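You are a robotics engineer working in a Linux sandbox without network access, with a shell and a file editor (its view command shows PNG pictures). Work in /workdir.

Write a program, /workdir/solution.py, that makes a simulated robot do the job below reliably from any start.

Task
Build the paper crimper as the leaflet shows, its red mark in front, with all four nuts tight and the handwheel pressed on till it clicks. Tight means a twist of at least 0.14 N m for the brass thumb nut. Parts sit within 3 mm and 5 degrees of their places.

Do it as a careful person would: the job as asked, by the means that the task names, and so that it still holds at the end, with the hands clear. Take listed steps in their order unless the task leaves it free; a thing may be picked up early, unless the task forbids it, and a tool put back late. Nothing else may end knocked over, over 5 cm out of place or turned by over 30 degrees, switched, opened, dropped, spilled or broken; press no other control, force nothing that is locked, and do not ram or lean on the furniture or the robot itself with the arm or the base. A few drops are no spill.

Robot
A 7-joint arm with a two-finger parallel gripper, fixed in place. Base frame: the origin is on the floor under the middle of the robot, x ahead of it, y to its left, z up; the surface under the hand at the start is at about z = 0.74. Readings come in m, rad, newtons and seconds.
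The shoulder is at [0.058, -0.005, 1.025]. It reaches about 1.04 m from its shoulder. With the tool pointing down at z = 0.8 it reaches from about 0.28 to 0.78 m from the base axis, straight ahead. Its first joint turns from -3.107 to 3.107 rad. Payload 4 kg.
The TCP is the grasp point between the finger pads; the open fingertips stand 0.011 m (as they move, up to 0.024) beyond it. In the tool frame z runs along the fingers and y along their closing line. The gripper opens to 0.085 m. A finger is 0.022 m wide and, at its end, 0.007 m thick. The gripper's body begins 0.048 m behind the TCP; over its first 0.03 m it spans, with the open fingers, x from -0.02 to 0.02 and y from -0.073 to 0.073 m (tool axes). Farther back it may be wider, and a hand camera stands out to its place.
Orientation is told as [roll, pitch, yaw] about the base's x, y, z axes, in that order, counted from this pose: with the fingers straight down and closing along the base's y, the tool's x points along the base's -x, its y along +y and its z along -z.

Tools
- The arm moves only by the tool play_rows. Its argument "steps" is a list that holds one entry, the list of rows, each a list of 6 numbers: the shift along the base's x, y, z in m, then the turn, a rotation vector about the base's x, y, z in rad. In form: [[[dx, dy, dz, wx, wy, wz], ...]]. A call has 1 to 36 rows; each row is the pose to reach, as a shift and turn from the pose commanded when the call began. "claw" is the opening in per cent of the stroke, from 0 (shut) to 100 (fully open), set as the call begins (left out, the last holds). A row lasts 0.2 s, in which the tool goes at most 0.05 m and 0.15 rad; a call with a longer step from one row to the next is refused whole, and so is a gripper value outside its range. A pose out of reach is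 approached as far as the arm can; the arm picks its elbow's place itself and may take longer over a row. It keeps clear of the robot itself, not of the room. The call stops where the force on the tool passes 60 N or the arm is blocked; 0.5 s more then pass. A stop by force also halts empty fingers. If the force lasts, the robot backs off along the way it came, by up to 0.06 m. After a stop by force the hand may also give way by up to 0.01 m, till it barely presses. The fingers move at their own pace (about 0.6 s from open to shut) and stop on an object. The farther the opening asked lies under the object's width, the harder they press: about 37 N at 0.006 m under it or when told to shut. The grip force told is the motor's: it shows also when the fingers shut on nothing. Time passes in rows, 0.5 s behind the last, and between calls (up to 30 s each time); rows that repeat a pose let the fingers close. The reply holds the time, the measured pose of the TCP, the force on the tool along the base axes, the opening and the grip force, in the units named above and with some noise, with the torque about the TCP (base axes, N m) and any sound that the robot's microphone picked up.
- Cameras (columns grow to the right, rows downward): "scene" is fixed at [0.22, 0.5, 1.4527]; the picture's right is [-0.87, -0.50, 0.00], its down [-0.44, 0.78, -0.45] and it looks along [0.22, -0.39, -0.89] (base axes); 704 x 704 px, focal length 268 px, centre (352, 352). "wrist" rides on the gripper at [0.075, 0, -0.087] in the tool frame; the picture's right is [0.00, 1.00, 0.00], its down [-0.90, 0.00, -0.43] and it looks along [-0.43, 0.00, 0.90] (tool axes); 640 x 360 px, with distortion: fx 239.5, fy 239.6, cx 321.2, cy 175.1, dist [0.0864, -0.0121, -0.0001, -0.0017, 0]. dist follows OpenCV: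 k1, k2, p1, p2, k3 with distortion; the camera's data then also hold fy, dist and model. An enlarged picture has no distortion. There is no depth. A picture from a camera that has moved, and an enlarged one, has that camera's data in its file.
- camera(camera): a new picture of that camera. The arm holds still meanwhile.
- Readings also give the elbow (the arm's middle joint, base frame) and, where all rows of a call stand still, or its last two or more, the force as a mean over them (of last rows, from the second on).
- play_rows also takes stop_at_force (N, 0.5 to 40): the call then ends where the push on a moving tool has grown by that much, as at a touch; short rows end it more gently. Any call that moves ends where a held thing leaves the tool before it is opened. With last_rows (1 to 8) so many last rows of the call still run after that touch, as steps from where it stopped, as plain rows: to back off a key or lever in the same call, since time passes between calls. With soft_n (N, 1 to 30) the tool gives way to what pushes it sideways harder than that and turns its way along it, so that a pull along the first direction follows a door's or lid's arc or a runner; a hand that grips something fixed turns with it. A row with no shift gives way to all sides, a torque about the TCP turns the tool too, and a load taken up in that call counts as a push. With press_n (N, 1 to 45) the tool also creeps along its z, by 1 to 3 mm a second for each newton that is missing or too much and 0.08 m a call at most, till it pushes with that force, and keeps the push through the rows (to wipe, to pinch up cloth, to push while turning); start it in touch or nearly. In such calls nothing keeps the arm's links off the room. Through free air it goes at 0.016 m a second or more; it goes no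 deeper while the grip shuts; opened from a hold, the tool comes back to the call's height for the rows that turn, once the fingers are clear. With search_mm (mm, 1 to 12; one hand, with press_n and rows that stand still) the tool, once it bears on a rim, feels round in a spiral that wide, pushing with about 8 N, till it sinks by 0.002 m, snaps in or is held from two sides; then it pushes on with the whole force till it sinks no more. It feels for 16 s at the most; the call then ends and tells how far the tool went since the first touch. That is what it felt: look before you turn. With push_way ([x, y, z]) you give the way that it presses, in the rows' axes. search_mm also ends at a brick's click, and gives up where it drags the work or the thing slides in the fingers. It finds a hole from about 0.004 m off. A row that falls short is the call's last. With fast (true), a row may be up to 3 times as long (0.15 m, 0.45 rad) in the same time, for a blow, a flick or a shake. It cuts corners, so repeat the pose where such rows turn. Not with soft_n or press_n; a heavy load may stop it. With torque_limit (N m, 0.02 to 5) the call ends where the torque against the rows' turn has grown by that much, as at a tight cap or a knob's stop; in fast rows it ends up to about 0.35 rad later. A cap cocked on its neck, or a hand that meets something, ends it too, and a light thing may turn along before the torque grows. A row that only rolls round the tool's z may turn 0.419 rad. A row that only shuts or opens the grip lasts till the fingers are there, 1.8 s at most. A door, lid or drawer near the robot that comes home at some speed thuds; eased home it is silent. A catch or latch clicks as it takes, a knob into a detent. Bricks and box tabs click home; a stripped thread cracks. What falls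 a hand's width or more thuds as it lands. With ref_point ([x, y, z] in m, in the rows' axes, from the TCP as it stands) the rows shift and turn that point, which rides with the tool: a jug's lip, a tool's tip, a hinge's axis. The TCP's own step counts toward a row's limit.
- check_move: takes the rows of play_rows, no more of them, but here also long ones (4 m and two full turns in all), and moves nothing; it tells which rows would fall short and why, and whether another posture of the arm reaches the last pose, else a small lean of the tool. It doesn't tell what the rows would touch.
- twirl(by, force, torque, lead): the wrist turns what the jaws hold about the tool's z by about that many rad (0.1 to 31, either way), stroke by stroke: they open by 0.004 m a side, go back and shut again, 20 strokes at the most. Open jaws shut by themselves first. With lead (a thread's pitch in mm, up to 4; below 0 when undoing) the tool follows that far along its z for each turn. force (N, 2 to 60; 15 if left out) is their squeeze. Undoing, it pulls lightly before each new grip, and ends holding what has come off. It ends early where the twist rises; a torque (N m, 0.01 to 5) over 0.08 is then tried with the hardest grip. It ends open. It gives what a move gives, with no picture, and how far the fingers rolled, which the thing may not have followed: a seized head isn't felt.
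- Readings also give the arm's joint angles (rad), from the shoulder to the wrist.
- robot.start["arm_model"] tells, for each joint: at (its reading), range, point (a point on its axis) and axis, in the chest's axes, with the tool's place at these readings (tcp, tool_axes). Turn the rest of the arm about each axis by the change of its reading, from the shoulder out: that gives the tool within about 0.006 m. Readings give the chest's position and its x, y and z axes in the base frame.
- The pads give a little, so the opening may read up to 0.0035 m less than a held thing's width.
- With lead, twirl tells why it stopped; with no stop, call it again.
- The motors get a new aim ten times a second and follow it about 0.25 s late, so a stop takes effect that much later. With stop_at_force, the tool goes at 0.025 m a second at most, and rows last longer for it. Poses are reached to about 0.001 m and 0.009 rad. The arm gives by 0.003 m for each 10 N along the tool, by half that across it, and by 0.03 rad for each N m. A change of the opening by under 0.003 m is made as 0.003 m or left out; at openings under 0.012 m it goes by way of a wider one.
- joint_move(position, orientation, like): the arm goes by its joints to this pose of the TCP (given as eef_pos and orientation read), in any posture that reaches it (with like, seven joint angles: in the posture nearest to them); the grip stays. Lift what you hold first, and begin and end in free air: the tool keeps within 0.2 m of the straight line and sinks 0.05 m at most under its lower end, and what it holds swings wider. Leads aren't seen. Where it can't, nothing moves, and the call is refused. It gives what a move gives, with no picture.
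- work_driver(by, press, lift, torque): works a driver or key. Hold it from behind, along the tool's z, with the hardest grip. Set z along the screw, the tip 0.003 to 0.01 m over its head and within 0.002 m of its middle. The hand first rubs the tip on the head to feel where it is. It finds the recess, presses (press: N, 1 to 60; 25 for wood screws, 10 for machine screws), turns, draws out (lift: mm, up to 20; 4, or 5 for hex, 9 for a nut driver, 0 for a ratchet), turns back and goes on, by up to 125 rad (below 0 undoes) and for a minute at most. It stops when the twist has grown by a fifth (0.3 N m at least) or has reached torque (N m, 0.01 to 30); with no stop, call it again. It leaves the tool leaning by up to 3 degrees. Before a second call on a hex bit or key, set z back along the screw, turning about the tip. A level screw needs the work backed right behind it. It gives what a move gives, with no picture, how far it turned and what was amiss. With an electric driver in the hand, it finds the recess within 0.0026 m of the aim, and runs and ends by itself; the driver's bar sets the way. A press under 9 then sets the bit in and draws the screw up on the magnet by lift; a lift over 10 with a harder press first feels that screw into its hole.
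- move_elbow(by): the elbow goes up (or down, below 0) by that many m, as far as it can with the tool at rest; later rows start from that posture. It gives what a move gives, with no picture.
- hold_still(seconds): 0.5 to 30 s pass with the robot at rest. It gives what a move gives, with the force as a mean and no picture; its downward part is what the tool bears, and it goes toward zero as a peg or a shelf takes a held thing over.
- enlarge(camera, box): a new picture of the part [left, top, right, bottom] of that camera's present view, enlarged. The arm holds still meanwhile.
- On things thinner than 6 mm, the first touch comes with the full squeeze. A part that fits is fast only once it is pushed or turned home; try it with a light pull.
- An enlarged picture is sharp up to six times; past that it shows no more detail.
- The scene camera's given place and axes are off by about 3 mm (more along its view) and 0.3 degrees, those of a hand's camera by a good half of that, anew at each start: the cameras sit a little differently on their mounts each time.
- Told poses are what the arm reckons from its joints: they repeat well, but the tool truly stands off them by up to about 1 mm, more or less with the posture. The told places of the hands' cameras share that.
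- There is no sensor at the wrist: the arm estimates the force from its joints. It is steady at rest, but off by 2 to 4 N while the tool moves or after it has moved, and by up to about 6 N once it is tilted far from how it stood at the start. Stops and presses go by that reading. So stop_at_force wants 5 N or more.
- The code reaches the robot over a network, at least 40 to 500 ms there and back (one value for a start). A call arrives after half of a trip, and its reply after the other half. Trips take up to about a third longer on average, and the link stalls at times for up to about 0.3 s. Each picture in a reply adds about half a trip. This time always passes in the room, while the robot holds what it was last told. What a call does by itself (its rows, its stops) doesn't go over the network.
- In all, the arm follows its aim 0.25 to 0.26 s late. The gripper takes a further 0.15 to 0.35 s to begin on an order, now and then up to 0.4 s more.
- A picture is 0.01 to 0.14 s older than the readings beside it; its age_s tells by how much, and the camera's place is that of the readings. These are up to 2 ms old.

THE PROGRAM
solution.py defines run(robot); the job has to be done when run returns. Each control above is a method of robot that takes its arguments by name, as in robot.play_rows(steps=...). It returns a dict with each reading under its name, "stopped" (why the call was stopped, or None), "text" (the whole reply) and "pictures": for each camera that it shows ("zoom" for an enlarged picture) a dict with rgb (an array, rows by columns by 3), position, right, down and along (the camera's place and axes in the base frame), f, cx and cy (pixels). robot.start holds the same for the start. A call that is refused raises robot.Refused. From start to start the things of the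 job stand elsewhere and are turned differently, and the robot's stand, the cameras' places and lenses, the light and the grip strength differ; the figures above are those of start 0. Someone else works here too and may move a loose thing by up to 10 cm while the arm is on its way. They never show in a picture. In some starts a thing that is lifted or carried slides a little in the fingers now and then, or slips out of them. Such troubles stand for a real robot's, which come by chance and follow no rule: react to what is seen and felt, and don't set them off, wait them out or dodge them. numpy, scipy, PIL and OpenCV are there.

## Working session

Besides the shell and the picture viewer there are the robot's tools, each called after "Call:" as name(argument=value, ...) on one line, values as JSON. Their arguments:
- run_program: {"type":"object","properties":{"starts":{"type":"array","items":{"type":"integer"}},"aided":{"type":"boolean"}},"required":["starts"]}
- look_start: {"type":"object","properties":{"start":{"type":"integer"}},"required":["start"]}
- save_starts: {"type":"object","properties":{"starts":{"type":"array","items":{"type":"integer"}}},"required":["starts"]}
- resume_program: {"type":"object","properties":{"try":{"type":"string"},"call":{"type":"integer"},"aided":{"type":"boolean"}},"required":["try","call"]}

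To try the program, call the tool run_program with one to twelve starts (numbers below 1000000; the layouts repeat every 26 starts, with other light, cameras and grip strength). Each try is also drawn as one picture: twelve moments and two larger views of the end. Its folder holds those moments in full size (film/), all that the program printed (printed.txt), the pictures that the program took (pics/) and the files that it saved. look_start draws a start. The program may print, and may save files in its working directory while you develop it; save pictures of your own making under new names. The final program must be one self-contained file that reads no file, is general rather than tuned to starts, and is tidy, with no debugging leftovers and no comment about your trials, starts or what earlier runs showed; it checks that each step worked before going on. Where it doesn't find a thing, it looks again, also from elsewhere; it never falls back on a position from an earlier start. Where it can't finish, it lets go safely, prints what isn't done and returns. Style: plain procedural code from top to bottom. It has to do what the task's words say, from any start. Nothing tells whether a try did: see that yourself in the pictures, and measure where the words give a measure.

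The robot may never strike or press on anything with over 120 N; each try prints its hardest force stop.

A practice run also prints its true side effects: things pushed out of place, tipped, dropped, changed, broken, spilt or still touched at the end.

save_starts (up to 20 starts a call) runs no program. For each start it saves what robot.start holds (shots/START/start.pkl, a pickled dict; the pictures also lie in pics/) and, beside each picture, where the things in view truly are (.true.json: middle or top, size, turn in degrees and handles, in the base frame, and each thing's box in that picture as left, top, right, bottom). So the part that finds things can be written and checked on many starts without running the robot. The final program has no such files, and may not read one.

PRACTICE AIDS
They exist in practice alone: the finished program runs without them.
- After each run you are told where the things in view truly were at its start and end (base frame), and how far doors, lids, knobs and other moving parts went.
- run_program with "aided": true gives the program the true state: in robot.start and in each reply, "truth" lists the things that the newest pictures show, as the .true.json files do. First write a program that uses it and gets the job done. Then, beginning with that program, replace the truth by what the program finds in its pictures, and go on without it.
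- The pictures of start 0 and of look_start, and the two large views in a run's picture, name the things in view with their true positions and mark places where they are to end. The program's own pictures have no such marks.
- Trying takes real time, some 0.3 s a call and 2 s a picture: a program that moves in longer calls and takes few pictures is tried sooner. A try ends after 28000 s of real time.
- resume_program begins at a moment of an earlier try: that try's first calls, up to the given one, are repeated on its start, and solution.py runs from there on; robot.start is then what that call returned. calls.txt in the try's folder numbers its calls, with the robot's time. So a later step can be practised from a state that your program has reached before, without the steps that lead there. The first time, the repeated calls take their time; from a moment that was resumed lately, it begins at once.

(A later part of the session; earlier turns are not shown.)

Call:
run_program(starts=[1,2,3,4,6,7,8,9,11,12,14,20])

```text
start 1: the program ran to its end; ended at 1314 s after 463 calls; force stops 0; side effects: crimper nut3 is still touched; picture: runs/027_start1/film.png
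truly, at the start (base frame, m): crimper base middle [0.426, 0.454, 0.798], turned -43.0 degrees; bearing block middle [0.334, 0.622, 0.764], turned 139.0 degrees; bearing block middle [0.274, 0.65, 0.764], turned -78.0 degrees; bearing block middle [0.153, 0.672, 0.764], turned -35.0 degrees; bearing block middle [0.227, 0.49, 0.764], turned 180.0 degrees; silver fluted roller middle [0.341, 0.362, 0.765], turned 47.0 degrees; gold fluted roller middle [0.303, 0.31, 0.765], turned 47.0 degrees; feed table middle [0.226, 0.58, 0.768], turned 137.0 degrees; paper guide peg middle [0.454, 0.291, 0.761], turned 92.0 degrees; bearing cap middle [0.441, 0.148, 0.751], turned 135.0 degrees; feed table middle [0.138, 0.509, 0.768], turned 60.0 degrees; paper guide peg middle [0.516, 0.114, 0.761], turned 50.0 degrees; bearing cap middle [0.591, 0.385, 0.752], turned 30.0 degrees; brass thumb nut middle [0.637, 0.313, 0.753], turned -43.0 degrees; brass thumb nut middle [0.673, 0.279, 0.753], turned -43.0 degrees; brass thumb nut middle [0.607, 0.272, 0.753], turned 61.0 degrees
truly, at the end (base frame, m): crimper base middle [0.426, 0.454, 0.798], turned -43.0 degrees; bearing block middle [0.422, 0.383, 0.811], turned -75.0 degrees; bearing block middle [0.481, 0.402, 0.778], turned -43.0 degrees; bearing block middle [0.371, 0.504, 0.778], turned -43.0 degrees; bearing block middle [0.371, 0.505, 0.81], turned 137.0 degrees; silver fluted roller middle [0.427, 0.453, 0.788], turned 47.0 degrees; gold fluted roller middle [0.434, 0.445, 0.819], turned 48.0 degrees; feed table middle [0.456, 0.486, 0.782], turned 138.0 degrees; paper guide peg middle [0.454, 0.291, 0.761], turned 92.0 degrees; bearing cap middle [0.481, 0.402, 0.827], turned -43.0 degrees; feed table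 middle [0.397, 0.421, 0.782], turned 137.0 degrees; paper guide peg middle [0.516, 0.114, 0.761], turned 50.0 degrees; bearing cap middle [0.371, 0.504, 0.83], turned 137.0 degrees; brass thumb nut middle [0.637, 0.313, 0.753], turned -43.0 degrees; brass thumb nut middle [0.509, 0.44, 0.767], turned -62.0 degrees; brass thumb nut middle [0.607, 0.272, 0.753], turned 61.0 degrees
TROUBLE 0 dropped on purpose
TROUBLE 5 dropped on purpose
TROUBLE 6 the bearing block is not where it was
TROUBLE 9 dropped on purpose
TROUBLE 10 dropped on purpose
experiment over at 10

start 2: the program ran to its end; ended at 1350 s after 527 calls; force stops 0; side effects: crimper nut2 is still touched; picture: runs/027_start2/film.png
truly, at the start (base frame, m): crimper base middle [0.378, 0.505, 0.798], turned -44.0 degrees; bearing block middle [0.19, 0.499, 0.764], turned 136.0 degrees; bearing block middle [0.179, 0.607, 0.764], turned 1.0 degrees; bearing block middle [0.264, 0.752, 0.762], turned -50.0 degrees; bearing block middle [0.099, 0.708, 0.764], turned 67.0 degrees; silver fluted roller middle [0.292, 0.414, 0.765], turned 46.0 degrees; gold fluted roller middle [0.253, 0.363, 0.765], turned 46.0 degrees; feed table middle [0.178, 0.792, 0.768], turned -17.0 degrees; paper guide peg middle [0.388, 0.294, 0.761], turned -27.0 degrees; bearing cap middle [0.691, 0.329, 0.752], turned -73.0 degrees; feed table middle [0.119, 0.551, 0.768], turned -44.0 degrees; paper guide peg middle [0.392, 0.205, 0.761], turned -116.0 degrees; bearing cap middle [0.433, 0.355, 0.752], turned -175.0 degrees; brass thumb nut middle [0.587, 0.362, 0.753], turned -44.0 degrees; brass thumb nut middle [0.623, 0.327, 0.753], turned -44.0 degrees; brass thumb nut middle [0.546, 0.318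, 0.753], turned -44.0 degrees
truly, at the end (base frame, m): crimper base middle [0.378, 0.505, 0.798], turned -44.0 degrees; bearing block middle [0.323, 0.557, 0.81], turned 137.0 degrees; bearing block middle [0.323, 0.557, 0.778], turned -43.0 degrees; bearing block middle [0.431, 0.454, 0.81], turned -43.0 degrees; bearing block middle [0.432, 0.454, 0.778], turned -43.0 degrees; silver fluted roller middle [0.377, 0.505, 0.788], turned 47.0 degrees; gold fluted roller middle [0.385, 0.497, 0.82], turned 47.0 degrees; feed table middle [0.407, 0.537, 0.782], turned -44.0 degrees; paper guide peg middle [0.387, 0.295, 0.761], turned -27.0 degrees; bearing cap middle [0.323, 0.558, 0.83], turned -44.0 degrees; feed table middle [0.347, 0.474, 0.782], turned -43.0 degrees; paper guide peg middle [0.392, 0.205, 0.761], turned -116.0 degrees; bearing cap middle [0.432, 0.454, 0.83], turned 137.0 degrees; brass thumb nut middle [0.399, 0.53, 0.808], turned -32.0 degrees; brass thumb nut middle [0.307, 0.54, 0.839], turned -59.0 degrees; brass thumb nut middle [0.545, 0.319, 0.769], turned -43.0 degrees
TROUBLE 4 dropped on purpose
TROUBLE 9 dropped on purpose
TROUBLE 11 dropped on purpose
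TROUBLE 11 the thumb nut is not where it was
experiment over at 11

start 3: the program ran to its end; ended at 1391 s after 529 calls; force stops 0; side effects: crimper nut3 is still touched; picture: runs/027_start3/film.png
truly, at the start (base frame, m): crimper base middle [0.346, 0.466, 0.798], turned -45.0 degrees; bearing block middle [0.239, 0.595, 0.764], turned -160.0 degrees; bearing block middle [0.098, 0.643, 0.764], turned 50.0 degrees; bearing block middle [0.197, 0.671, 0.764], turned -45.0 degrees; bearing block middle [0.15, 0.578, 0.764], turned -69.0 degrees; silver fluted roller middle [0.257, 0.377, 0.765], turned 45.0 degrees; gold fluted roller middle [0.217, 0.327, 0.765], turned 45.0 degrees; feed table middle [0.183, 0.511, 0.768], turned 45.0 degrees; paper guide peg middle [0.385, 0.197, 0.761], turned 48.0 degrees; bearing cap middle [0.55, 0.4, 0.749], turned -145.0 degrees; feed table middle [0.009, 0.542, 0.768], turned 53.0 degrees; paper guide peg middle [0.383, 0.33, 0.761], turned -149.0 degrees; bearing cap middle [0.346, 0.162, 0.751], turned 76.0 degrees; brass thumb nut middle [0.551, 0.317, 0.753], turned -45.0 degrees; brass thumb nut middle [0.586, 0.282, 0.753], turned -45.0 degrees; brass thumb nut middle [0.508, 0.275, 0.753], turned -45.0 degrees
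truly, at the end (base frame, m): crimper base middle [0.346, 0.466, 0.798], turned -45.0 degrees; bearing block middle [0.293, 0.519, 0.81], turned 135.0 degrees; bearing block middle [0.293, 0.519, 0.778], turned -45.0 degrees; bearing block middle [0.399, 0.413, 0.778], turned -45.0 degrees; bearing block middle [0.399, 0.413, 0.81], turned 135.0 degrees; silver fluted roller middle [0.346, 0.466, 0.788], turned 45.0 degrees; gold fluted roller middle [0.355, 0.457, 0.82], turned 45.0 degrees; feed table middle [0.377, 0.497, 0.782], turned -45.0 degrees; paper guide peg middle [0.385, 0.197, 0.761], turned 48.0 degrees; bearing cap middle [0.293, 0.519, 0.83], turned -45.0 degrees; feed table middle [0.315, 0.435, 0.782], turned 135.0 degrees; paper guide peg middle [0.383, 0.33, 0.761], turned -149.0 degrees; bearing cap middle [0.399, 0.413, 0.83], turned -45.0 degrees; brass thumb nut middle [0.551, 0.317, 0.753], turned -45.0 degrees; brass thumb nut middle [0.276, 0.502, 0.839], turned -58.0 degrees; brass thumb nut middle [0.384, 0.505, 0.808], turned -24.0 degrees
TROUBLE 4 dropped on purpose
TROUBLE 5 dropped on purpose
TROUBLE 8 dropped on purpose
TROUBLE 9 dropped on purpose
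TROUBLE 11 dropped on purpose
experiment over at 11

start 4: the program ran to its end; ended at 1410 s after 615 calls; force stops 0; side effects: crimper nut2 is still touched; picture: runs/027_start4/film.png
truly, at the start (base frame, m): crimper base middle [0.452, 0.431, 0.798], turned -45.0 degrees; bearing block middle [0.261, 0.59, 0.764], turned -77.0 degrees; bearing block middle [0.194, 0.4, 0.764], turned 94.0 degrees; bearing block middle [0.206, 0.71, 0.748], turned 12.0 degrees; bearing block middle [0.165, 0.545, 0.764], turned 62.0 degrees; silver fluted roller middle [0.363, 0.342, 0.765], turned 45.0 degrees; gold fluted roller middle [0.323, 0.292, 0.765], turned 45.0 degrees; feed table middle [0.329, 0.661, 0.768], turned 112.0 degrees; paper guide peg middle [0.733, 0.369, 0.747], turned -41.0 degrees; bearing cap middle [0.526, 0.307, 0.752], turned 100.0 degrees; feed table middle [0.129, 0.497, 0.768], turned 136.0 degrees; paper guide peg middle [0.725, 0.262, 0.761], turned -137.0 degrees; bearing cap middle [0.479, 0.123, 0.752], turned -171.0 degrees; brass thumb nut middle [0.657, 0.282, 0.753], turned -45.0 degrees; brass thumb nut middle [0.692, 0.247, 0.753], turned -45.0 degrees; brass thumb nut middle [0.614, 0.24, 0.753], turned -45.0 degrees
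truly, at the end (base frame, m): crimper base middle [0.452, 0.431, 0.798], turned -45.0 degrees; bearing block middle [0.506, 0.378, 0.778], turned -45.0 degrees; bearing block middle [0.4, 0.484, 0.778], turned 135.0 degrees; bearing block middle [0.506, 0.378, 0.81], turned -45.0 degrees; bearing block middle [0.4, 0.485, 0.81], turned -45.0 degrees; gold fluted roller middle [0.461, 0.423, 0.82], turned 45.0 degrees; feed table middle [0.483, 0.463, 0.782], turned 135.0 degrees; paper guide peg middle [0.733, 0.369, 0.747], turned -41.0 degrees; bearing cap middle [0.4, 0.485, 0.83], turned 135.0 degrees; feed table middle [0.421, 0.4, 0.782], turned 135.0 degrees; paper guide peg middle [0.726, 0.262, 0.761], turned -137.0 degrees; bearing cap middle [0.506, 0.378, 0.83], turned 135.0 degrees; brass thumb nut middle [0.657, 0.282, 0.753], turned -45.0 degrees; brass thumb nut middle [0.693, 0.247, 0.753], turned -45.0 degrees; brass thumb nut middle [0.615, 0.24, 0.769], turned -45.0 degrees; brass thumb nut middle [0.502, 0.433, 0.808], turned -3.0 degrees
TROUBLE 1 dropped on purpose
TROUBLE 3 dropped on purpose
TROUBLE 3 the feed table slipped out of the fingers
TROUBLE 3 the feed table slipped out of the fingers
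TROUBLE 8 dropped on purpose
TROUBLE 10 dropped on purpose
TROUBLE 10 the thumb nut is not where it was
experiment over at 10

start 6: the program ran to its end; ended at 482 s after 161 calls; force stops 0; side effects: none; picture: runs/027_start6/film.png
truly, at the start (base frame, m): crimper base middle [0.452, 0.36, 0.798], turned -45.0 degrees; bearing block middle [0.374, 0.494, 0.764], turned -45.0 degrees; bearing block middle [0.209, 0.313, 0.764], turned -174.0 degrees; bearing block middle [0.124, 0.48, 0.764], turned 166.0 degrees; bearing block middle [0.278, 0.655, 0.764], turned 165.0 degrees; silver fluted roller middle [0.363, 0.271, 0.765], turned 45.0 degrees; gold fluted roller middle [0.323, 0.221, 0.765], turned 45.0 degrees; feed table middle [0.254, 0.473, 0.768], turned -45.0 degrees; paper guide peg middle [0.488, 0.082, 0.761], turned 114.0 degrees; bearing cap middle [0.558, 0.252, 0.752], turned -20.0 degrees; feed table middle [0.203, 0.555, 0.768], turned -132.0 degrees; paper guide peg middle [0.546, 0.034, 0.761], turned 79.0 degrees; bearing cap middle [0.777, 0.176, 0.749], turned 112.0 degrees; brass thumb nut middle [0.657, 0.211, 0.753], turned -45.0 degrees; brass thumb nut middle [0.692, 0.176, 0.753], turned -45.0 degrees; brass thumb nut middle [0.614, 0.169, 0.753], turned -45.0 degrees
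truly, at the end (base frame, m): crimper base middle [0.452, 0.36, 0.798], turned -45.0 degrees; bearing block middle [0.4, 0.413, 0.778], turned -45.0 degrees; bearing block middle [0.209, 0.312, 0.764], turned -174.0 degrees; bearing block middle [0.124, 0.48, 0.764], turned 166.0 degrees; bearing block middle [0.505, 0.307, 0.778], turned 135.0 degrees; silver fluted roller middle [0.453, 0.36, 0.788], turned 45.0 degrees; gold fluted roller middle [0.323, 0.221, 0.765], turned 45.0 degrees; feed table middle [0.399, 0.413, 0.855], turned 138.0 degrees; paper guide peg middle [0.488, 0.082, 0.761], turned 114.0 degrees; bearing cap middle [0.558, 0.252, 0.752], turned -20.0 degrees; feed table middle [0.203, 0.555, 0.768], turned -132.0 degrees; paper guide peg middle [0.546, 0.034, 0.761], turned 79.0 degrees; bearing cap middle [0.777, 0.176, 0.749], turned 112.0 degrees; brass thumb nut middle [0.657, 0.211, 0.753], turned -45.0 degrees; brass thumb nut middle [0.692, 0.176, 0.753], turned -45.0 degrees; brass thumb nut middle [0.615, 0.169, 0.753], turned -45.0 degrees
TROUBLE 3 dropped on purpose
TROUBLE 3 no feed table was found that the hand can take
TROUBLE 3 no feed table was found that the hand can take
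TROUBLE 3 no feed table was found that the hand can take
Stopped because no feed table was found that the hand can take. Not done: front feed table, rear feed table, upper left block, upper right block, gold roller, left cap, right cap, front left nut, rear left nut, front right nut, rear right nut, handwheel, left peg, right peg

start 7: the program ran to its end; ended at 1493 s after 559 calls; force stops 0; side effects: crimper nut2 is still touched; picture: runs/027_start7/film.png
truly, at the start (base frame, m): crimper base middle [0.452, 0.431, 0.798], turned -45.0 degrees; bearing block middle [0.417, 0.602, 0.763], turned 81.0 degrees; bearing block middle [0.331, 0.56, 0.764], turned -101.0 degrees; bearing block middle [0.291, 0.704, 0.764], turned 110.0 degrees; bearing block middle [0.185, 0.622, 0.764], turned -1.0 degrees; silver fluted roller middle [0.363, 0.342, 0.765], turned 45.0 degrees; gold fluted roller middle [0.323, 0.292, 0.765], turned 45.0 degrees; feed table middle [0.254, 0.544, 0.768], turned -45.0 degrees; paper guide peg middle [0.532, 0.299, 0.761], turned -39.0 degrees; bearing cap middle [0.769, 0.241, 0.748], turned -48.0 degrees; feed table middle [0.158, 0.528, 0.768], turned -51.0 degrees; paper guide peg middle [0.627, 0.301, 0.761], turned 127.0 degrees; bearing cap middle [0.477, 0.097, 0.75], turned 81.0 degrees; brass thumb nut middle [0.657, 0.282, 0.753], turned -45.0 degrees; brass thumb nut middle [0.692, 0.247, 0.753], turned -45.0 degrees; brass thumb nut middle [0.626, 0.252, 0.753], turned 42.0 degrees
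truly, at the end (base frame, m): crimper base middle [0.452, 0.431, 0.798], turned -45.0 degrees; bearing block middle [0.505, 0.377, 0.778], turned -45.0 degrees; bearing block middle [0.506, 0.378, 0.81], turned -45.0 degrees; bearing block middle [0.399, 0.483, 0.778], turned 135.0 degrees; bearing block middle [0.399, 0.483, 0.81], turned -45.0 degrees; silver fluted roller middle [0.452, 0.43, 0.788], turned -136.0 degrees; gold fluted roller middle [0.461, 0.422, 0.82], turned 46.0 degrees; feed table middle [0.483, 0.462, 0.782], turned 135.0 degrees; paper guide peg middle [0.533, 0.299, 0.761], turned -39.0 degrees; bearing cap middle [0.398, 0.484, 0.83], turned -45.0 degrees; feed table middle [0.421, 0.399, 0.782], turned -45.0 degrees; paper guide peg middle [0.627, 0.3, 0.761], turned 127.0 degrees; bearing cap middle [0.506, 0.378, 0.83], turned -45.0 degrees; brass thumb nut middle [0.657, 0.282, 0.753], turned -45.0 degrees; brass thumb nut middle [0.403, 0.427, 0.808], turned -53.0 degrees; brass thumb nut middle [0.626, 0.252, 0.769], turned 42.0 degrees
TROUBLE 3 dropped on purpose
TROUBLE 4 dropped on purpose
TROUBLE 6 the bearing block slipped out of the fingers
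TROUBLE 9 dropped on purpose
TROUBLE 11 dropped on purpose
TROUBLE 11 the thumb nut is not where it was
experiment over at 11

start 8: the program ran to its end; ended at 1059 s after 412 calls; force stops 0; side effects: none; picture: runs/027_start8/film.png
truly, at the start (base frame, m): crimper base middle [0.418, 0.454, 0.798], turned -43.0 degrees; bearing block middle [0.214, 0.76, 0.763], turned -148.0 degrees; bearing block middle [0.302, 0.665, 0.764], turned 48.0 degrees; bearing block middle [0.181, 0.422, 0.764], turned 162.0 degrees; bearing block middle [0.164, 0.692, 0.764], turned 164.0 degrees; silver fluted roller middle [0.332, 0.363, 0.765], turned 47.0 degrees; gold fluted roller middle [0.294, 0.311, 0.765], turned 47.0 degrees; feed table middle [0.311, 0.557, 0.768], turned -133.0 degrees; paper guide peg middle [0.424, 0.217, 0.761], turned -174.0 degrees; bearing cap middle [0.728, 0.282, 0.752], turned -123.0 degrees; feed table middle [0.125, 0.52, 0.768], turned -44.0 degrees; paper guide peg middle [0.585, 0.344, 0.761], turned 77.0 degrees; bearing cap middle [0.47, 0.306, 0.752], turned -13.0 degrees; brass thumb nut middle [0.628, 0.313, 0.753], turned -43.0 degrees; brass thumb nut middle [0.664, 0.278, 0.753], turned -43.0 degrees; brass thumb nut middle [0.587, 0.269, 0.753], turned -43.0 degrees
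truly, at the end (base frame, m): crimper base middle [0.418, 0.454, 0.798], turned -43.0 degrees; bearing block middle [0.473, 0.403, 0.778], turned 137.0 degrees; bearing block middle [0.472, 0.402, 0.81], turned -43.0 degrees; bearing block middle [0.363, 0.505, 0.81], turned -42.0 degrees; bearing block middle [0.364, 0.506, 0.778], turned 137.0 degrees; silver fluted roller middle [0.419, 0.454, 0.788], turned 47.0 degrees; gold fluted roller middle [0.532, 0.545, 0.756], turned -129.0 degrees; feed table middle [0.388, 0.422, 0.782], turned -44.0 degrees; paper guide peg middle [0.424, 0.217, 0.761], turned -174.0 degrees; bearing cap middle [0.728, 0.282, 0.752], turned -123.0 degrees; feed table middle [0.448, 0.486, 0.782], turned -43.0 degrees; paper guide peg middle [0.585, 0.344, 0.761], turned 77.0 degrees; bearing cap middle [0.47, 0.306, 0.752], turned -13.0 degrees; brass thumb nut middle [0.628, 0.313, 0.753], turned -43.0 degrees; brass thumb nut middle [0.664, 0.278, 0.753], turned -43.0 degrees; brass thumb nut middle [0.587, 0.269, 0.753], turned -43.0 degrees
TROUBLE 1 the bearing block slipped out of the fingers
TROUBLE 4 dropped on purpose
TROUBLE 6 dropped on purpose
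TROUBLE 7 dropped on purpose
TROUBLE 7 no gold roller was found that the hand can take
TROUBLE 7 no gold roller was found that the hand can take
TROUBLE 7 no gold roller was found that the hand can take
Stopped because no gold roller was found that the hand can take. Not done: gold roller, left cap, right cap, front left nut, rear left nut, front right nut, rear right nut, handwheel, left peg, right peg

start 9: the program ran to its end; ended at 1026 s after 414 calls; force stops 0; side effects: crimper nut2 is still touched; picture: runs/027_start9/film.png
truly, at the start (base frame, m): crimper base middle [0.487, 0.395, 0.798], turned -45.0 degrees; bearing block middle [0.324, 0.485, 0.764], turned 156.0 degrees; bearing block middle [0.374, 0.565, 0.764], turned -45.0 degrees; bearing block middle [0.26, 0.514, 0.764], turned 103.0 degrees; bearing block middle [0.278, 0.697, 0.762], turned 29.0 degrees; silver fluted roller middle [0.399, 0.307, 0.765], turned 45.0 degrees; gold fluted roller middle [0.358, 0.257, 0.765], turned 45.0 degrees; feed table middle [0.177, 0.576, 0.768], turned 80.0 degrees; paper guide peg middle [0.528, 0.09, 0.761], turned -19.0 degrees; bearing cap middle [0.58, 0.267, 0.752], turned -126.0 degrees; feed table middle [0.17, 0.419, 0.768], turned 153.0 degrees; paper guide peg middle [0.476, 0.125, 0.761], turned 101.0 degrees; bearing cap middle [0.718, 0.279, 0.752], turned 60.0 degrees; brass thumb nut middle [0.692, 0.247, 0.753], turned -45.0 degrees; brass thumb nut middle [0.728, 0.211, 0.753], turned -45.0 degrees; brass thumb nut middle [0.65, 0.204, 0.753], turned -45.0 degrees
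truly, at the end (base frame, m): crimper base middle [0.487, 0.395, 0.798], turned -45.0 degrees; bearing block middle [0.54, 0.343, 0.81], turned 135.0 degrees; bearing block middle [0.434, 0.449, 0.81], turned -45.0 degrees; bearing block middle [0.434, 0.449, 0.778], turned -45.0 degrees; silver fluted roller middle [0.487, 0.396, 0.788], turned 45.0 degrees; gold fluted roller middle [0.496, 0.387, 0.82], turned 45.0 degrees; feed table middle [0.456, 0.365, 0.782], turned 135.0 degrees; paper guide peg middle [0.528, 0.09, 0.761], turned -19.0 degrees; bearing cap middle [0.434, 0.448, 0.83], turned 135.0 degrees; feed table middle [0.519, 0.427, 0.782], turned -45.0 degrees; paper guide peg middle [0.476, 0.125, 0.761], turned 101.0 degrees; bearing cap middle [0.541, 0.342, 0.83], turned -45.0 degrees; brass thumb nut middle [0.478, 0.343, 0.839], turned -73.0 degrees; pink handwheel middle [0.563, 0.19, 0.773], turned 45.0 degrees; crimper project board middle [0.445, 0.353, 0.752], turned -45.0 degrees; crimper leaflet middle [0.591, 0.598, 0.873], turned -47.0 degrees
TROUBLE 1 dropped on purpose
TROUBLE 3 dropped on purpose
TROUBLE 8 dropped on purpose
TROUBLE 10 dropped on purpose
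experiment over at 10

start 11: the program ran to its end; ended at 985 s after 453 calls; force stops 0; side effects: crimper nut1 is still touched; picture: runs/027_start11/film.png
truly, at the start (base frame, m): crimper base middle [0.487, 0.466, 0.798], turned -45.0 degrees; bearing block middle [0.303, 0.786, 0.756], turned 73.0 degrees; bearing block middle [0.345, 0.628, 0.764], turned 135.0 degrees; bearing block middle [0.346, 0.525, 0.764], turned 114.0 degrees; bearing block middle [0.295, 0.68, 0.764], turned -180.0 degrees; silver fluted roller middle [0.399, 0.377, 0.765], turned 45.0 degrees; gold fluted roller middle [0.358, 0.327, 0.765], turned 45.0 degrees; feed table middle [0.239, 0.621, 0.768], turned 138.0 degrees; paper guide peg middle [0.692, 0.4, 0.753], turned -17.0 degrees; bearing cap middle [0.78, 0.285, 0.752], turned -43.0 degrees; feed table middle [0.159, 0.538, 0.768], turned 72.0 degrees; paper guide peg middle [0.566, 0.122, 0.761], turned -94.0 degrees; bearing cap middle [0.515, 0.295, 0.752], turned 131.0 degrees; brass thumb nut middle [0.692, 0.343, 0.753], turned -6.0 degrees; brass thumb nut middle [0.728, 0.282, 0.753], turned -45.0 degrees; brass thumb nut middle [0.65, 0.275, 0.753], turned -45.0 degrees
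truly, at the end (base frame, m): crimper base middle [0.488, 0.466, 0.798], turned -45.0 degrees; bearing block middle [0.541, 0.414, 0.81], turned 135.0 degrees; bearing block middle [0.541, 0.414, 0.778], turned 135.0 degrees; silver fluted roller middle [0.488, 0.466, 0.788], turned 45.0 degrees; gold fluted roller middle [0.497, 0.458, 0.82], turned 45.0 degrees; feed table middle [0.457, 0.436, 0.782], turned 135.0 degrees; bearing cap middle [0.541, 0.413, 0.83], turned -46.0 degrees; feed table middle [0.52, 0.498, 0.782], turned -45.0 degrees; bearing cap middle [0.435, 0.52, 0.83], turned 134.0 degrees; brass thumb nut middle [0.693, 0.343, 0.753], turned -6.0 degrees; brass thumb nut middle [0.481, 0.389, 0.839], turned -30.0 degrees; crimper project board middle [0.445, 0.424, 0.752], turned -45.0 degrees; crimper leaflet middle [0.601, 0.688, 0.873], turned -39.0 degrees
TROUBLE 3 dropped on purpose
TROUBLE 5 dropped on purpose
TROUBLE 8 dropped on purpose
TROUBLE 9 dropped on purpose
TROUBLE 10 dropped on purpose
experiment over at 10

start 12: the program ran to its end; ended at 1322 s after 563 calls; force stops 0; side effects: crimper nut0 is still touched; picture: runs/027_start12/film.png
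truly, at the start (base frame, m): crimper base middle [0.486, 0.431, 0.798], turned -54.0 degrees; bearing block middle [0.141, 0.449, 0.764], turned -117.0 degrees; bearing block middle [0.371, 0.57, 0.764], turned -45.0 degrees; bearing block middle [0.208, 0.616, 0.764], turned 60.0 degrees; bearing block middle [0.34, 0.69, 0.762], turned 177.0 degrees; silver fluted roller middle [0.397, 0.312, 0.765], turned 45.0 degrees; gold fluted roller middle [0.356, 0.261, 0.765], turned 45.0 degrees; feed table middle [0.286, 0.513, 0.768], turned -45.0 degrees; paper guide peg middle [0.518, 0.244, 0.761], turned 159.0 degrees; bearing cap middle [0.76, 0.234, 0.752], turned -138.0 degrees; feed table middle [0.227, 0.453, 0.768], turned -45.0 degrees; paper guide peg middle [0.549, 0.268, 0.761], turned 107.0 degrees; bearing cap middle [0.518, 0.063, 0.751], turned 80.0 degrees; brass thumb nut middle [0.69, 0.252, 0.753], turned -45.0 degrees; brass thumb nut middle [0.726, 0.217, 0.753], turned -45.0 degrees; brass thumb nut middle [0.648, 0.21, 0.753], turned -45.0 degrees
truly, at the end (base frame, m): crimper base middle [0.486, 0.431, 0.798], turned -54.0 degrees; bearing block middle [0.442, 0.492, 0.81], turned 126.0 degrees; bearing block middle [0.442, 0.493, 0.778], turned -54.0 degrees; bearing block middle [0.53, 0.37, 0.81], turned 126.0 degrees; silver fluted roller middle [0.486, 0.431, 0.788], turned 36.0 degrees; gold fluted roller middle [0.493, 0.422, 0.82], turned 36.0 degrees; feed table middle [0.45, 0.406, 0.782], turned -54.0 degrees; bearing cap middle [0.53, 0.37, 0.83], turned -55.0 degrees; feed table middle [0.522, 0.457, 0.782], turned -54.0 degrees; bearing cap middle [0.442, 0.493, 0.83], turned 125.0 degrees; brass thumb nut middle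 [0.69, 0.252, 0.769], turned -45.0 degrees; brass thumb nut middle [0.726, 0.217, 0.753], turned -45.0 degrees; brass thumb nut middle [0.423, 0.478, 0.839], turned -58.0 degrees; brass thumb nut middle [0.467, 0.39, 0.808], turned -72.0 degrees; pink handwheel middle [0.561, 0.195, 0.773], turned 45.0 degrees; crimper project board middle [0.443, 0.358, 0.752], turned -45.0 degrees
TROUBLE 0 dropped on purpose
TROUBLE 6 dropped on purpose
TROUBLE 8 dropped on purpose
TROUBLE 9 dropped on purpose
TROUBLE 11 dropped on purpose
TROUBLE 11 the thumb nut is not where it was
experiment over at 11

start 14: the program ran to its end; ended at 649 s after 226 calls; force stops 0; side effects: none; picture: runs/027_start14/film.png
truly, at the start (base frame, m): crimper base middle [0.487, 0.466, 0.798], turned -45.0 degrees; bearing block middle [0.156, 0.605, 0.764], turned 31.0 degrees; bearing block middle [0.283, 0.717, 0.764], turned 168.0 degrees; bearing block middle [0.225, 0.394, 0.748], turned 58.0 degrees; bearing block middle [0.223, 0.661, 0.764], turned 104.0 degrees; silver fluted roller middle [0.399, 0.377, 0.765], turned 45.0 degrees; gold fluted roller middle [0.358, 0.327, 0.765], turned 45.0 degrees; feed table middle [0.343, 0.593, 0.768], turned 63.0 degrees; paper guide peg middle [0.457, 0.202, 0.761], turned 101.0 degrees; bearing cap middle [0.592, 0.122, 0.752], turned -77.0 degrees; feed table middle [0.195, 0.477, 0.768], turned -134.0 degrees; paper guide peg middle [0.48, 0.284, 0.761], turned -155.0 degrees; bearing cap middle [0.669, 0.39, 0.752], turned -92.0 degrees; brass thumb nut middle [0.692, 0.317, 0.753], turned -45.0 degrees; brass thumb nut middle [0.728, 0.282, 0.753], turned -45.0 degrees; brass thumb nut middle [0.65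, 0.275, 0.753], turned -45.0 degrees
truly, at the end (base frame, m): crimper base middle [0.487, 0.466, 0.798], turned -45.0 degrees; bearing block middle [0.434, 0.52, 0.778], turned -45.0 degrees; bearing block middle [0.54, 0.413, 0.778], turned 135.0 degrees; bearing block middle [0.225, 0.394, 0.748], turned 58.0 degrees; bearing block middle [0.223, 0.661, 0.764], turned 104.0 degrees; silver fluted roller middle [0.487, 0.467, 0.788], turned 45.0 degrees; gold fluted roller middle [0.358, 0.327, 0.765], turned 45.0 degrees; feed table middle [0.467, 0.356, 0.776], turned 139.0 degrees; paper guide peg middle [0.457, 0.202, 0.761], turned 101.0 degrees; bearing cap middle [0.592, 0.122, 0.752], turned -77.0 degrees; feed table middle [0.456, 0.435, 0.782], turned -45.0 degrees; paper guide peg middle [0.484, 0.268, 0.755], turned 172.0 degrees; bearing cap middle [0.669, 0.39, 0.752], turned -92.0 degrees; brass thumb nut middle [0.692, 0.317, 0.753], turned -45.0 degrees; brass thumb nut middle [0.728, 0.282, 0.753], turned -45.0 degrees; brass thumb nut middle [0.65, 0.275, 0.753], turned -45.0 degrees
TROUBLE 3 dropped on purpose
TROUBLE 4 no feed table was found that the hand can take
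TROUBLE 4 no feed table was found that the hand can take
TROUBLE 4 no feed table was found that the hand can take
TROUBLE 4 no feed table was found that the hand can take
Stopped because no feed table was found that the hand can take. Not done: rear feed table, upper left block, upper right block, gold roller, left cap, right cap, front left nut, rear left nut, front right nut, rear right nut, handwheel, left peg, right peg

start 20: the program ran to its end; ended at 911 s after 397 calls; force stops 0; side effects: crimper nut3 is still touched; picture: runs/027_start20/film.png
truly, at the start (base frame, m): crimper base middle [0.359, 0.459, 0.798], turned -45.0 degrees; bearing block middle [0.173, 0.598, 0.764], turned -124.0 degrees; bearing block middle [0.289, 0.595, 0.764], turned 177.0 degrees; bearing block middle [0.232, 0.69, 0.764], turned -99.0 degrees; bearing block middle [0.173, 0.739, 0.764], turned 127.0 degrees; silver fluted roller middle [0.271, 0.37, 0.765], turned 45.0 degrees; gold fluted roller middle [0.231, 0.32, 0.765], turned 45.0 degrees; feed table middle [0.07, 0.663, 0.768], turned -9.0 degrees; paper guide peg middle [0.315, 0.151, 0.753], turned -135.0 degrees; bearing cap middle [0.649, 0.324, 0.744], turned -135.0 degrees; feed table middle [0.162, 0.49, 0.768], turned -136.0 degrees; paper guide peg middle [0.413, 0.299, 0.761], turned 88.0 degrees; bearing cap middle [0.48, 0.365, 0.752], turned -88.0 degrees; brass thumb nut middle [0.565, 0.312, 0.753], turned -45.0 degrees; brass thumb nut middle [0.601, 0.276, 0.753], turned -45.0 degrees; brass thumb nut middle [0.523, 0.269, 0.753], turned -45.0 degrees
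truly, at the end (base frame, m): crimper base middle [0.36, 0.459, 0.798], turned -45.0 degrees; bearing block middle [0.306, 0.513, 0.81], turned 136.0 degrees; bearing block middle [0.413, 0.407, 0.81], turned 135.0 degrees; bearing block middle [0.306, 0.513, 0.778], turned -44.0 degrees; bearing block middle [0.413, 0.407, 0.778], turned 135.0 degrees; silver fluted roller middle [0.36, 0.46, 0.788], turned 45.0 degrees; gold fluted roller middle [0.368, 0.452, 0.82], turned 45.0 degrees; feed table middle [0.39, 0.491, 0.782], turned -45.0 degrees; paper guide peg middle [0.315, 0.151, 0.753], turned -135.0 degrees; bearing cap middle [0.306, 0.512, 0.83], turned -45.0 degrees; feed table middle [0.329, 0.428, 0.782], turned -45.0 degrees; paper guide peg middle [0.413, 0.299, 0.761], turned 88.0 degrees; bearing cap middle [0.413, 0.407, 0.83], turned -45.0 degrees; brass thumb nut middle [0.565, 0.312, 0.753], turned -45.0 degrees; brass thumb nut middle [0.601, 0.277, 0.753], turned -45.0 degrees; brass thumb nut middle [0.48, 0.408, 0.753], turned -22.0 degrees
TROUBLE 3 dropped on purpose
TROUBLE 8 dropped on purpose
TROUBLE 10 dropped on purpose
experiment over at 10
```

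```bash
cd /workdir; f() { grep -v "^\[ *[0-9]*\] #" runs/027_start$1/log.txt | awk "/===== $2/{f=1} f{print} /===== $3/{exit}" | grep -v " refind \|lined up\| base \[" | grep -v "\]     \(thumb\|guide\|peg\|bearing cap\|handw\|gold\|silver\)" | cut -c1-175; }; f 1 "upper left" "gold roller"
```

```text
[   839] ===== upper left block
[   845] v039 look [('bearing block', '[333.85 621.74 762.86] rpy [-0.  0. 49.]')] 0.93 moved [0.1  0.32 0.  ]
[   846] plan {'width': 16, 'cost': np.float64(3.4082392007292173), 'gap': 14, 'release': 8, 'direct': True}
[   854] v040 look [('bearing block', '[333.66 621.85 763.46] rpy [-0.1  0.1 49.1]')] 0.87 moved [-0.19  0.11  0.6 ]
[   874] DROP upper left block [ 22.18 -28.64 119.78] rpy [ 0.2 -0.1 67.5]
[   877] PRINT TROUBLE 5 dropped on purpose
[   877] CHECKPOINT 5t187 call 187
[   895] v043 check [('bearing block', '[371.01 504.23 809.32] rpy [179.9   0.1  47.4]')] 0.02 left 0.0 off [  0.     0.09   0.02 121.93 132.31  -0.11] [ 0.02 -0.01 -0.08 -0.0
[   905] v044 check [('bearing block', '[371.23 504.35 838.94] rpy [ 0.4  0.2 47.2]')] 0.10 left 29.6 off [ 0.23  0.22 29.64  0.1   0.45 -0.12] [ 0.09 -0.02 -0.04  0.03 -0.05 
[   913] v045 check [('bearing block', '[370.51 504.25 809.25] rpy [179.6  -0.2  47.1]')] 0.05 left -0.1 off [ -0.5    0.11  -0.05 121.98 131.84   0.32] [ 0.05 -0.03 -0.02 -0.
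[   982] v046 top [('bearing block', '[446.18 427.94 804.16] rpy [ 94.8  18.2 135.4]')] 0.21 left inf
[   982] v047 top [('bearing block', '[446.18 427.94 804.16] rpy [ 94.8  18.2 135.4]')] 0.21 left inf
[   982] v048 top [('bearing block', '[446.18 427.94 804.16] rpy [ 94.8  18.2 135.4]')] 0.21 left inf
[  1114]     bearing block [226.39 489.33 762.86] rpy [-0.   0.  89.8] 0.78
[  1114]     bearing block [400.75 168.92 746.71] rpy [ 79.5   5.8 -44. ] 0.36
[  1140] v049 look [('bearing block', '[226.32 489.49 764.06] rpy [ 0.  -0.4 89.7]')] 0.91 moved [-0.07  0.16  1.21]
[  1140] plan {'width': 16, 'cost': np.float64(3.422720614219923), 'gap': 14, 'release': 8, 'direct': True}
[  1149] v050 look [('bearing block', '[226.19 489.54 763.38] rpy [ 0.1  0.2 89.7]')] 0.90 moved [-0.13  0.05 -0.69]
[  1177] v052 grip [('bearing block', '[370.46 504.76 881.15] rpy [ 0.4 -0.1 46.9]')] 0.74 #0 change [-0.13 -0.05 -0.08  0.01  0.1   0.07]
[  1216] left 0.053814025553833744 [-0.    0.08  0.05] [ 0.  -2.6  2.4]
[  1227] v053 check [('bearing block', '[371.49 504.35 809.19] rpy [ 0.  -0.  47.3]')] 0.80 left -0.2 off [ 0.63 -0.06 -0.22  0.03 -0.02 -0.03] [ 0.8   0.3   0.08  0.15  0.14 
[  1227] CHECKPOINT 6 call 239
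[  1227] ===== upper right block
[  1254] v054 look [('bearing block', '[400.81 168.73 746.86] rpy [ 90.   -0.  -42.8]')] 0.22 moved [ 0.06 -0.18  0.15]
[  1254] PRINT TROUBLE 6 the bearing block is not where it was
[  1254] CHECKPOINT 6t241 call 241
[  1281] v057 check [('bearing block', '[481.23 402.63 809.56] rpy [-0.   0.3 47.5]')] 0.10 left 0.2 off [ 0.31  0.06  0.2  -0.24  0.2   0.28] [ 0.1   0.    0.01  0.   -0.05 -
[  1288] v058 check [('bearing block', '[481.14 402.96 809.37] rpy [-0.1  0.4 47.5]')] 0.14 left 0.0 off [ 0.23  0.39  0.01 -0.33  0.16  0.23] [ 0.14  0.04  0.04 -0.02 -0.    
[  1294] v059 check [('bearing block', '[481.11 402.95 809.29] rpy [ 0.1  0.3 47.2]')] 0.26 left -0.1 off [ 0.2   0.38 -0.07 -0.21  0.26 -0.09] [ 0.26  0.13 -0.04  0.   -0.02 
[  1344] v060 top [('bearing block', '[447.2  427.4  803.89] rpy [-87.8  10.3 136. ]')] 0.22 left inf
[  1344] v061 top [('bearing block', '[447.2  427.4  803.89] rpy [-87.8  10.3 136. ]')] 0.22 left inf
[  1344] v062 top [('bearing block', '[447.2  427.4  803.89] rpy [-87.8  10.3 136. ]')] 0.22 left inf
[  1617]     bearing block [468.05 106.36 747.11] rpy [ 77.5  -4.3 -42.4] 0.31
[  1617] CHECKPOINT 7 call 280
[  1617] ===== gold roller
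```

```bash
cd /workdir; for s in 6 14 8; do echo "== $s"; grep -v "^\[ *[0-9]*\] #" runs/027_start$s/log.txt | grep "DROP \| top \|plan \|TROUBLE\| look \|\]     feed\|\]     gold" | tail -22 | cut -c1-150; done; for s in 2 4 7 12 3; do echo "== $s"; grep -v "^\[ *[0-9]*\] #" runs/027_start$s/log.txt | awk '/DROP .*nut/{f=1} f{print}' | grep "DROP \| top \|plan \|TROUBLE\| look \|\]     thumb" | cut -c1-150 | awk '!/ top /||NR%3==0'; done
```

```text
== 6
[   527] plan {'width': 40, 'cost': np.float64(7.426288739725065), 'gap': 14, 'release': 4, 'direct': True}
[   537] v018 look [('feed table', '[254.99 472.65 768.01] rpy [  0.1  -0.  -45. ]')] 0.85 moved [-0.04  0.02  0.07]
[   559] DROP front feed table [-76.82 -10.46 124.59] rpy [  -0.3    0.  -171.1]
[   561] PRINT TROUBLE 3 dropped on purpose
[   649] v024 top [('feed table', '[400.21 412.58 853.71] rpy [136.2   1.  -42.4]')] 0.54 left inf
[   649] v025 top [('feed table', '[400.21 412.58 853.71] rpy [136.2   1.  -42.4]')] 0.54 left inf
[   649] v026 top [('feed table', '[400.21 412.58 853.71] rpy [136.2   1.  -42.4]')] 0.54 left inf
[   667] v027 look [('feed table', '[400.06 412.72 853.88] rpy [136.7   0.9 -42.3]')] 0.73 moved [-0.15  0.15  0.17]
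[   713] plan None
[   713] PRINT TROUBLE 3 no feed table was found that the hand can take
[   816] v033 top [('feed table', '[400.21 412.81 853.96] rpy [135.9   1.1 -42.4]')] 0.61 left inf
[   816] v034 top [('feed table', '[400.21 412.81 853.96] rpy [135.9   1.1 -42.4]')] 0.61 left inf
[   817] v035 top [('feed table', '[400.21 412.81 853.96] rpy [135.9   1.1 -42.4]')] 0.61 left inf
[   835] v036 look [('feed table', '[400.05 412.76 853.89] rpy [136.7   0.9 -42.3]')] 0.73 moved [-0.16 -0.06 -0.07]
[   920] plan None
[   920] PRINT TROUBLE 3 no feed table was found that the hand can take
[  1009] v042 top [('feed table', '[399.97 412.48 853.61] rpy [-43.8   0.8 -42.3]')] 0.66 left inf
[  1009] v043 top [('feed table', '[399.97 412.48 853.61] rpy [-43.8   0.8 -42.3]')] 0.66 left inf
[  1009] v044 top [('feed table', '[399.97 412.48 853.61] rpy [-43.8   0.8 -42.3]')] 0.66 left inf
[  1028] v045 look [('feed table', '[400.01 412.95 853.9 ] rpy [-43.3   0.9 -42.3]')] 0.72 moved [0.04 0.47 0.29]
[  1081] plan None
[  1081] PRINT TROUBLE 3 no feed table was found that the hand can take
== 14
[   953] v027 look [('feed table', '[194.71 476.37 768.29] rpy [-0.6 -0.8 46.4]')] 0.81 moved [-0.77 -0.34 -0.73]
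[   959] plan {'width': 40, 'cost': np.float64(7.30186402969549), 'gap': 14, 'release': 4, 'direct': True}
[   968] v028 look [('feed table', '[194.32 476.2  767.9 ] rpy [ 0.1 -0.2 46.4]')] 0.82 moved [-0.4  -0.17 -0.39]
[  1033] PRINT TROUBLE 4 no feed table was found that the hand can take
[  1100] v038 top [('feed table', '[467.08 356.31 775.35] rpy [147.2   0.1 -40.8]')] 0.56 left inf
[  1100] v039 top [('feed table', '[467.08 356.31 775.35] rpy [147.2   0.1 -40.8]')] 0.56 left inf
[  1100] v040 top [('feed table', '[467.08 356.31 775.35] rpy [147.2   0.1 -40.8]')] 0.56 left inf
[  1119] v041 look [('feed table', '[466.27 355.87 775.41] rpy [147.2  -0.1 -40.8]')] 0.87 moved [-0.82 -0.43  0.06]
[  1156] plan None
[  1156] PRINT TROUBLE 4 no feed table was found that the hand can take
[  1232] v047 top [('feed table', '[467.08 356.43 776.01] rpy [-58.6  -0.2 139.4]')] 0.49 left inf
[  1232] v048 top [('feed table', '[467.08 356.43 776.01] rpy [-58.6  -0.2 139.4]')] 0.49 left inf
[  1232] v049 top [('feed table', '[467.08 356.43 776.01] rpy [-58.6  -0.2 139.4]')] 0.49 left inf
[  1250] v050 look [('feed table', '[466.64 356.31 775.69] rpy [-56.7  -0.1 139.2]')] 0.53 moved [-0.45 -0.12 -0.32]
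[  1318] plan None
[  1318] PRINT TROUBLE 4 no feed table was found that the hand can take
[  1420] v056 top [('feed table', '[467.09 356.18 776.5 ] rpy [-56.7  -0.1 139.2]')] 0.47 left inf
[  1420] v057 top [('feed table', '[467.09 356.18 776.5 ] rpy [-56.7  -0.1 139.2]')] 0.47 left inf
[  1420] v058 top [('feed table', '[467.09 356.18 776.5 ] rpy [-56.7  -0.1 139.2]')] 0.47 left inf
[  1441] v059 look [('feed table', '[466.76 356.1  775.57] rpy [-56.7  -0.2 139.1]')] 0.52 moved [-0.33 -0.07 -0.93]
[  1497] plan None
[  1497] PRINT TROUBLE 4 no feed table was found that the hand can take
== 8
[  1438] PRINT TROUBLE 7 dropped on purpose
[  1509] v081 top [('gold roller', '[345.16 385.24 859.97] rpy [ -12.6  -22.2 -142.5]')] 0.00 left inf
[  1509] v082 top [('gold roller', '[345.16 385.24 859.97] rpy [ -12.6  -22.2 -142.5]')] 0.00 left inf
[  1509] v083 top [('gold roller', '[345.16 385.24 859.97] rpy [ -12.6  -22.2 -142.5]')] 0.00 left inf
[  1598]     gold roller [522.81 553.32 756.45] rpy [180.  90. 140.] 0.54
[  1627] v084 look [('gold roller', '[522.84 553.02 756.28] rpy [180.   90.  140.5]')] 0.59 moved [ 0.03 -0.3  -0.17]
[  2251] plan None
[  2251] PRINT TROUBLE 7 no gold roller was found that the hand can take
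[  2314] v090 top [('gold roller', '[427.51 615.47 799.28] rpy [180.   84.6 141.5]')] 0.07 left inf
[  2314] v091 top [('gold roller', '[427.51 615.47 799.28] rpy [180.   84.6 141.5]')] 0.07 left inf
[  2314] v092 top [('gold roller', '[427.51 615.47 799.28] rpy [180.   84.6 141.5]')] 0.07 left inf
[  2361]     gold roller [523.15 553.66 756.44] rpy [180.   90.  140.3] 0.57
[  2379] v093 look [('gold roller', '[522.87 553.34 756.34] rpy [-180.    90.   140.5]')] 0.57 moved [-0.27 -0.32 -0.1 ]
[  3145] plan None
[  3145] PRINT TROUBLE 7 no gold roller was found that the hand can take
[  3214] v099 top [('gold roller', '[541.82 502.16 868.99] rpy [-180.    69.3  -44.9]')] 0.06 left inf
[  3214] v100 top [('gold roller', '[541.82 502.16 868.99] rpy [-180.    69.3  -44.9]')] 0.06 left inf
[  3214] v101 top [('gold roller', '[541.82 502.16 868.99] rpy [-180.    69.3  -44.9]')] 0.06 left inf
[  3263]     gold roller [522.96 553.69 756.45] rpy [180.   90.  140.6] 0.56
[  3282] v102 look [('gold roller', '[522.88 553.05 756.34] rpy [180.   90.  140.5]')] 0.60 moved [-0.08 -0.64 -0.11]
[  3818] plan None
[  3818] PRINT TROUBLE 7 no gold roller was found that the hand can take
== 2
[  2533] DROP rear left nut [  0.64  32.39 108.58] rpy [-0.2  0.2 11.1]
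[  2534] PRINT TROUBLE 11 dropped on purpose
[  2658] v095 top [('thumb nut', '[396.98 532.13 808.26] rpy [-0.  55.  14.6]')] 0.33 left inf
[  2787]     thumb nut [580.71 286.38 752.55] rpy [ -0.   -0.  -31.5] 0.5
[  2787]     thumb nut [544.37 320.75 752.55] rpy [ -0.   -0.  -43.2] 0.47
[  2804] v098 look [('thumb nut', '[393.4  527.24 772.76] rpy [-13.6  90.    0. ]')] 0.11 moved [ -3.58  -4.89 -35.5 ]
[  2804] PRINT TROUBLE 11 the thumb nut is not where it was
[  2970]     thumb nut [580.94 286.65 752.55] rpy [ -0.   -0.  -54.7] 0.52
[  2970]     thumb nut [544.59 321.05 752.55] rpy [ -0.   -0.  -43.4] 0.48
[  2985] v104 look [('thumb nut', '[544.56 320.31 755.07] rpy [  0.5   0.5 -43.4]')] 0.88 moved [-0.03 -0.75  2.52]
[  2985] plan {'width': 22, 'cost': np.float64(4.395193129926256), 'gap': 14, 'release': 8, 'direct': True}
[  2991] v105 look [('thumb nut', '[544.71 319.64 754.29] rpy [  1.3  -0.2 -43.6]')] 0.82 moved [ 0.14 -0.67 -0.78]
== 4
[  2426] DROP front left nut [ 31.2   15.05 109.49] rpy [  0.1  -0.1 -15.8]
[  2427] PRINT TROUBLE 10 dropped on purpose
[  2483] v125 top [('thumb nut', '[502.95 433.99 807.17] rpy [   0.    61.5 -148.2]')] 0.36 left inf
[  2638]     thumb nut [615.9  240.67 751.37] rpy [  0.   -0.  -43.9] 0.49
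[  2638]     thumb nut [693.57 247.92 751.37] rpy [  0.   -0.  -43.7] 0.47
[  2638]     thumb nut [658.28 283.37 751.37] rpy [ -0.    0.  -39.5] 0.46
[  2655] v128 look [('thumb nut', '[502.09 433.06 806.57] rpy [  -0.    53.8 -162.7]')] 0.23 moved [-0.86 -0.93 -0.6 ]
[  2655] PRINT TROUBLE 10 the thumb nut is not where it was
[  2835]     thumb nut [658.31 282.98 751.37] rpy [ -0.    0.  -38.9] 0.64
[  2835]     thumb nut [693.5  248.4  751.37] rpy [  0.   -0.  -44.7] 0.48
[  2835]     thumb nut [615.81 240.52 751.37] rpy [  0.   -0.  -45.5] 0.46
[  2849] v134 look [('thumb nut', '[615.4  240.91 753.77] rpy [ -0.2   0.6 -45.5]')] 0.85 moved [-0.41  0.39  2.4 ]
[  2849] plan {'width': 22, 'cost': np.float64(4.1560364061305535), 'gap': 14, 'release': 8, 'direct': True}
[  2856] v135 look [('thumb nut', '[614.98 241.08 753.25] rpy [  0.4   0.1 -45.2]')] 0.86 moved [-0.42  0.17 -0.51]
== 7
[  2538] DROP rear left nut [-32.19 -36.91 108.77] rpy [  0.2  -0.2 -21.8]
[  2539] PRINT TROUBLE 11 dropped on purpose
[  2604] v112 top [('thumb nut', '[403.46 427.31 807.06] rpy [180.   55.2 -52.7]')] 0.32 left inf
[  2750]     thumb nut [656.73 282.05 751.85] rpy [  0.   -0.  -40.6] 0.47
[  2750]     thumb nut [626.48 252.44 751.85] rpy [  0.    0.  -56.2] 0.46
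[  2768] v115 look [('thumb nut', '[402.78 426.51 805.5 ] rpy [180.   54.4 -62.8]')] 0.27 moved [-0.68 -0.81 -1.56]
[  2768] PRINT TROUBLE 11 the thumb nut is not where it was
[  2827] v123 top [('thumb nut', '[423.16 442.84 871.58] rpy [-0.  80.5 57.8]')] 0.13 left inf
[  2922]     thumb nut [627.41 251.56 751.85] rpy [  0.    0.  -44.9] 0.49
[  2922]     thumb nut [657.19 282.11 751.85] rpy [ -0.    0.  -43.9] 0.47
[  2936] v124 look [('thumb nut', '[625.91 252.25 753.9 ] rpy [  0.2  -0.3 -44.9]')] 0.89 moved [-1.5   0.69  2.06]
[  2937] plan {'width': 22, 'cost': np.float64(3.973535841560189), 'gap': 14, 'release': 8, 'direct': True}
[  2944] v125 look [('thumb nut', '[626.07 252.31 753.15] rpy [  1.1  -0.4 -44.5]')] 0.82 moved [ 0.15  0.05 -0.76]
== 12
[  2379] DROP rear left nut [ 22.23 -13.79 110.27] rpy [-0.1 -0.2 10.2]
[  2380] PRINT TROUBLE 11 dropped on purpose
[  2423] v114 top [('thumb nut', '[467.04 389.27 807.47] rpy [180.   53.3  47.1]')] 0.35 left inf
[  2528]     thumb nut [689.58 251.93 752.64] rpy [ -0.    0.  -55.5] 0.61
[  2528]     thumb nut [724.96 216.55 752.64] rpy [  0.    0.  -44.8] 0.45
[  2542] v117 look [('thumb nut', '[466.8  389.28 805.8 ] rpy [180.   51.1  47. ]')] 0.23 moved [-0.24  0.01 -1.67]
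[  2542] PRINT TROUBLE 11 the thumb nut is not where it was
[  2608] v125 top [('thumb nut', '[434.81 468.43 819.01] rpy [   0.    88.7 -158. ]')] 0.13 left inf
[  2753]     thumb nut [724.86 216.73 752.64] rpy [  0.    0.  -53.9] 0.48
[  2753]     thumb nut [689.91 252.4  752.64] rpy [ -0.    0.  -49.4] 0.48
[  2770] v126 look [('thumb nut', '[689.62 251.93 752.64] rpy [  0.   -0.  -49.4]')] 0.79 moved [-0.29 -0.47  0.  ]
[  2770] plan {'width': 22, 'cost': np.float64(4.228702725822391), 'gap': 14, 'release': 8, 'direct': True}
[  2779] v127 look [('thumb nut', '[689.55 252.29 752.64] rpy [  0.   -0.  -49.2]')] 0.71 moved [-0.07  0.36  0.  ]
== 3
[  2539] DROP rear left nut [ -2.19  54.69 109.53] rpy [ 0.1 -0.1 13. ]
[  2540] PRINT TROUBLE 11 dropped on purpose
[  2613] v117 top [('thumb nut', '[384.38 505.11 807.46] rpy [ -0.   63.5 -74.5]')] 0.29 left inf
[  2761]     thumb nut [527.71 235.82 753.05] rpy [ -0.   -0.  -41.6] 0.52
[  2761]     thumb nut [551.28 316.35 753.05] rpy [  0.   -0.  -40.8] 0.49
[  2779] v120 look [('thumb nut', '[527.4  236.33 753.05] rpy [  0.   -0.  -41.6]')] 0.79 moved [-0.32  0.51  0.  ]
[  2780] plan {'width': 22, 'cost': np.float64(4.124259716498383), 'gap': 14, 'release': 8, 'direct': True}
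[  2788] v121 look [('thumb nut', '[527.52 236.11 753.05] rpy [  0.   -0.  -40.4]')] 0.72 moved [ 0.12 -0.23  0.  ]
```

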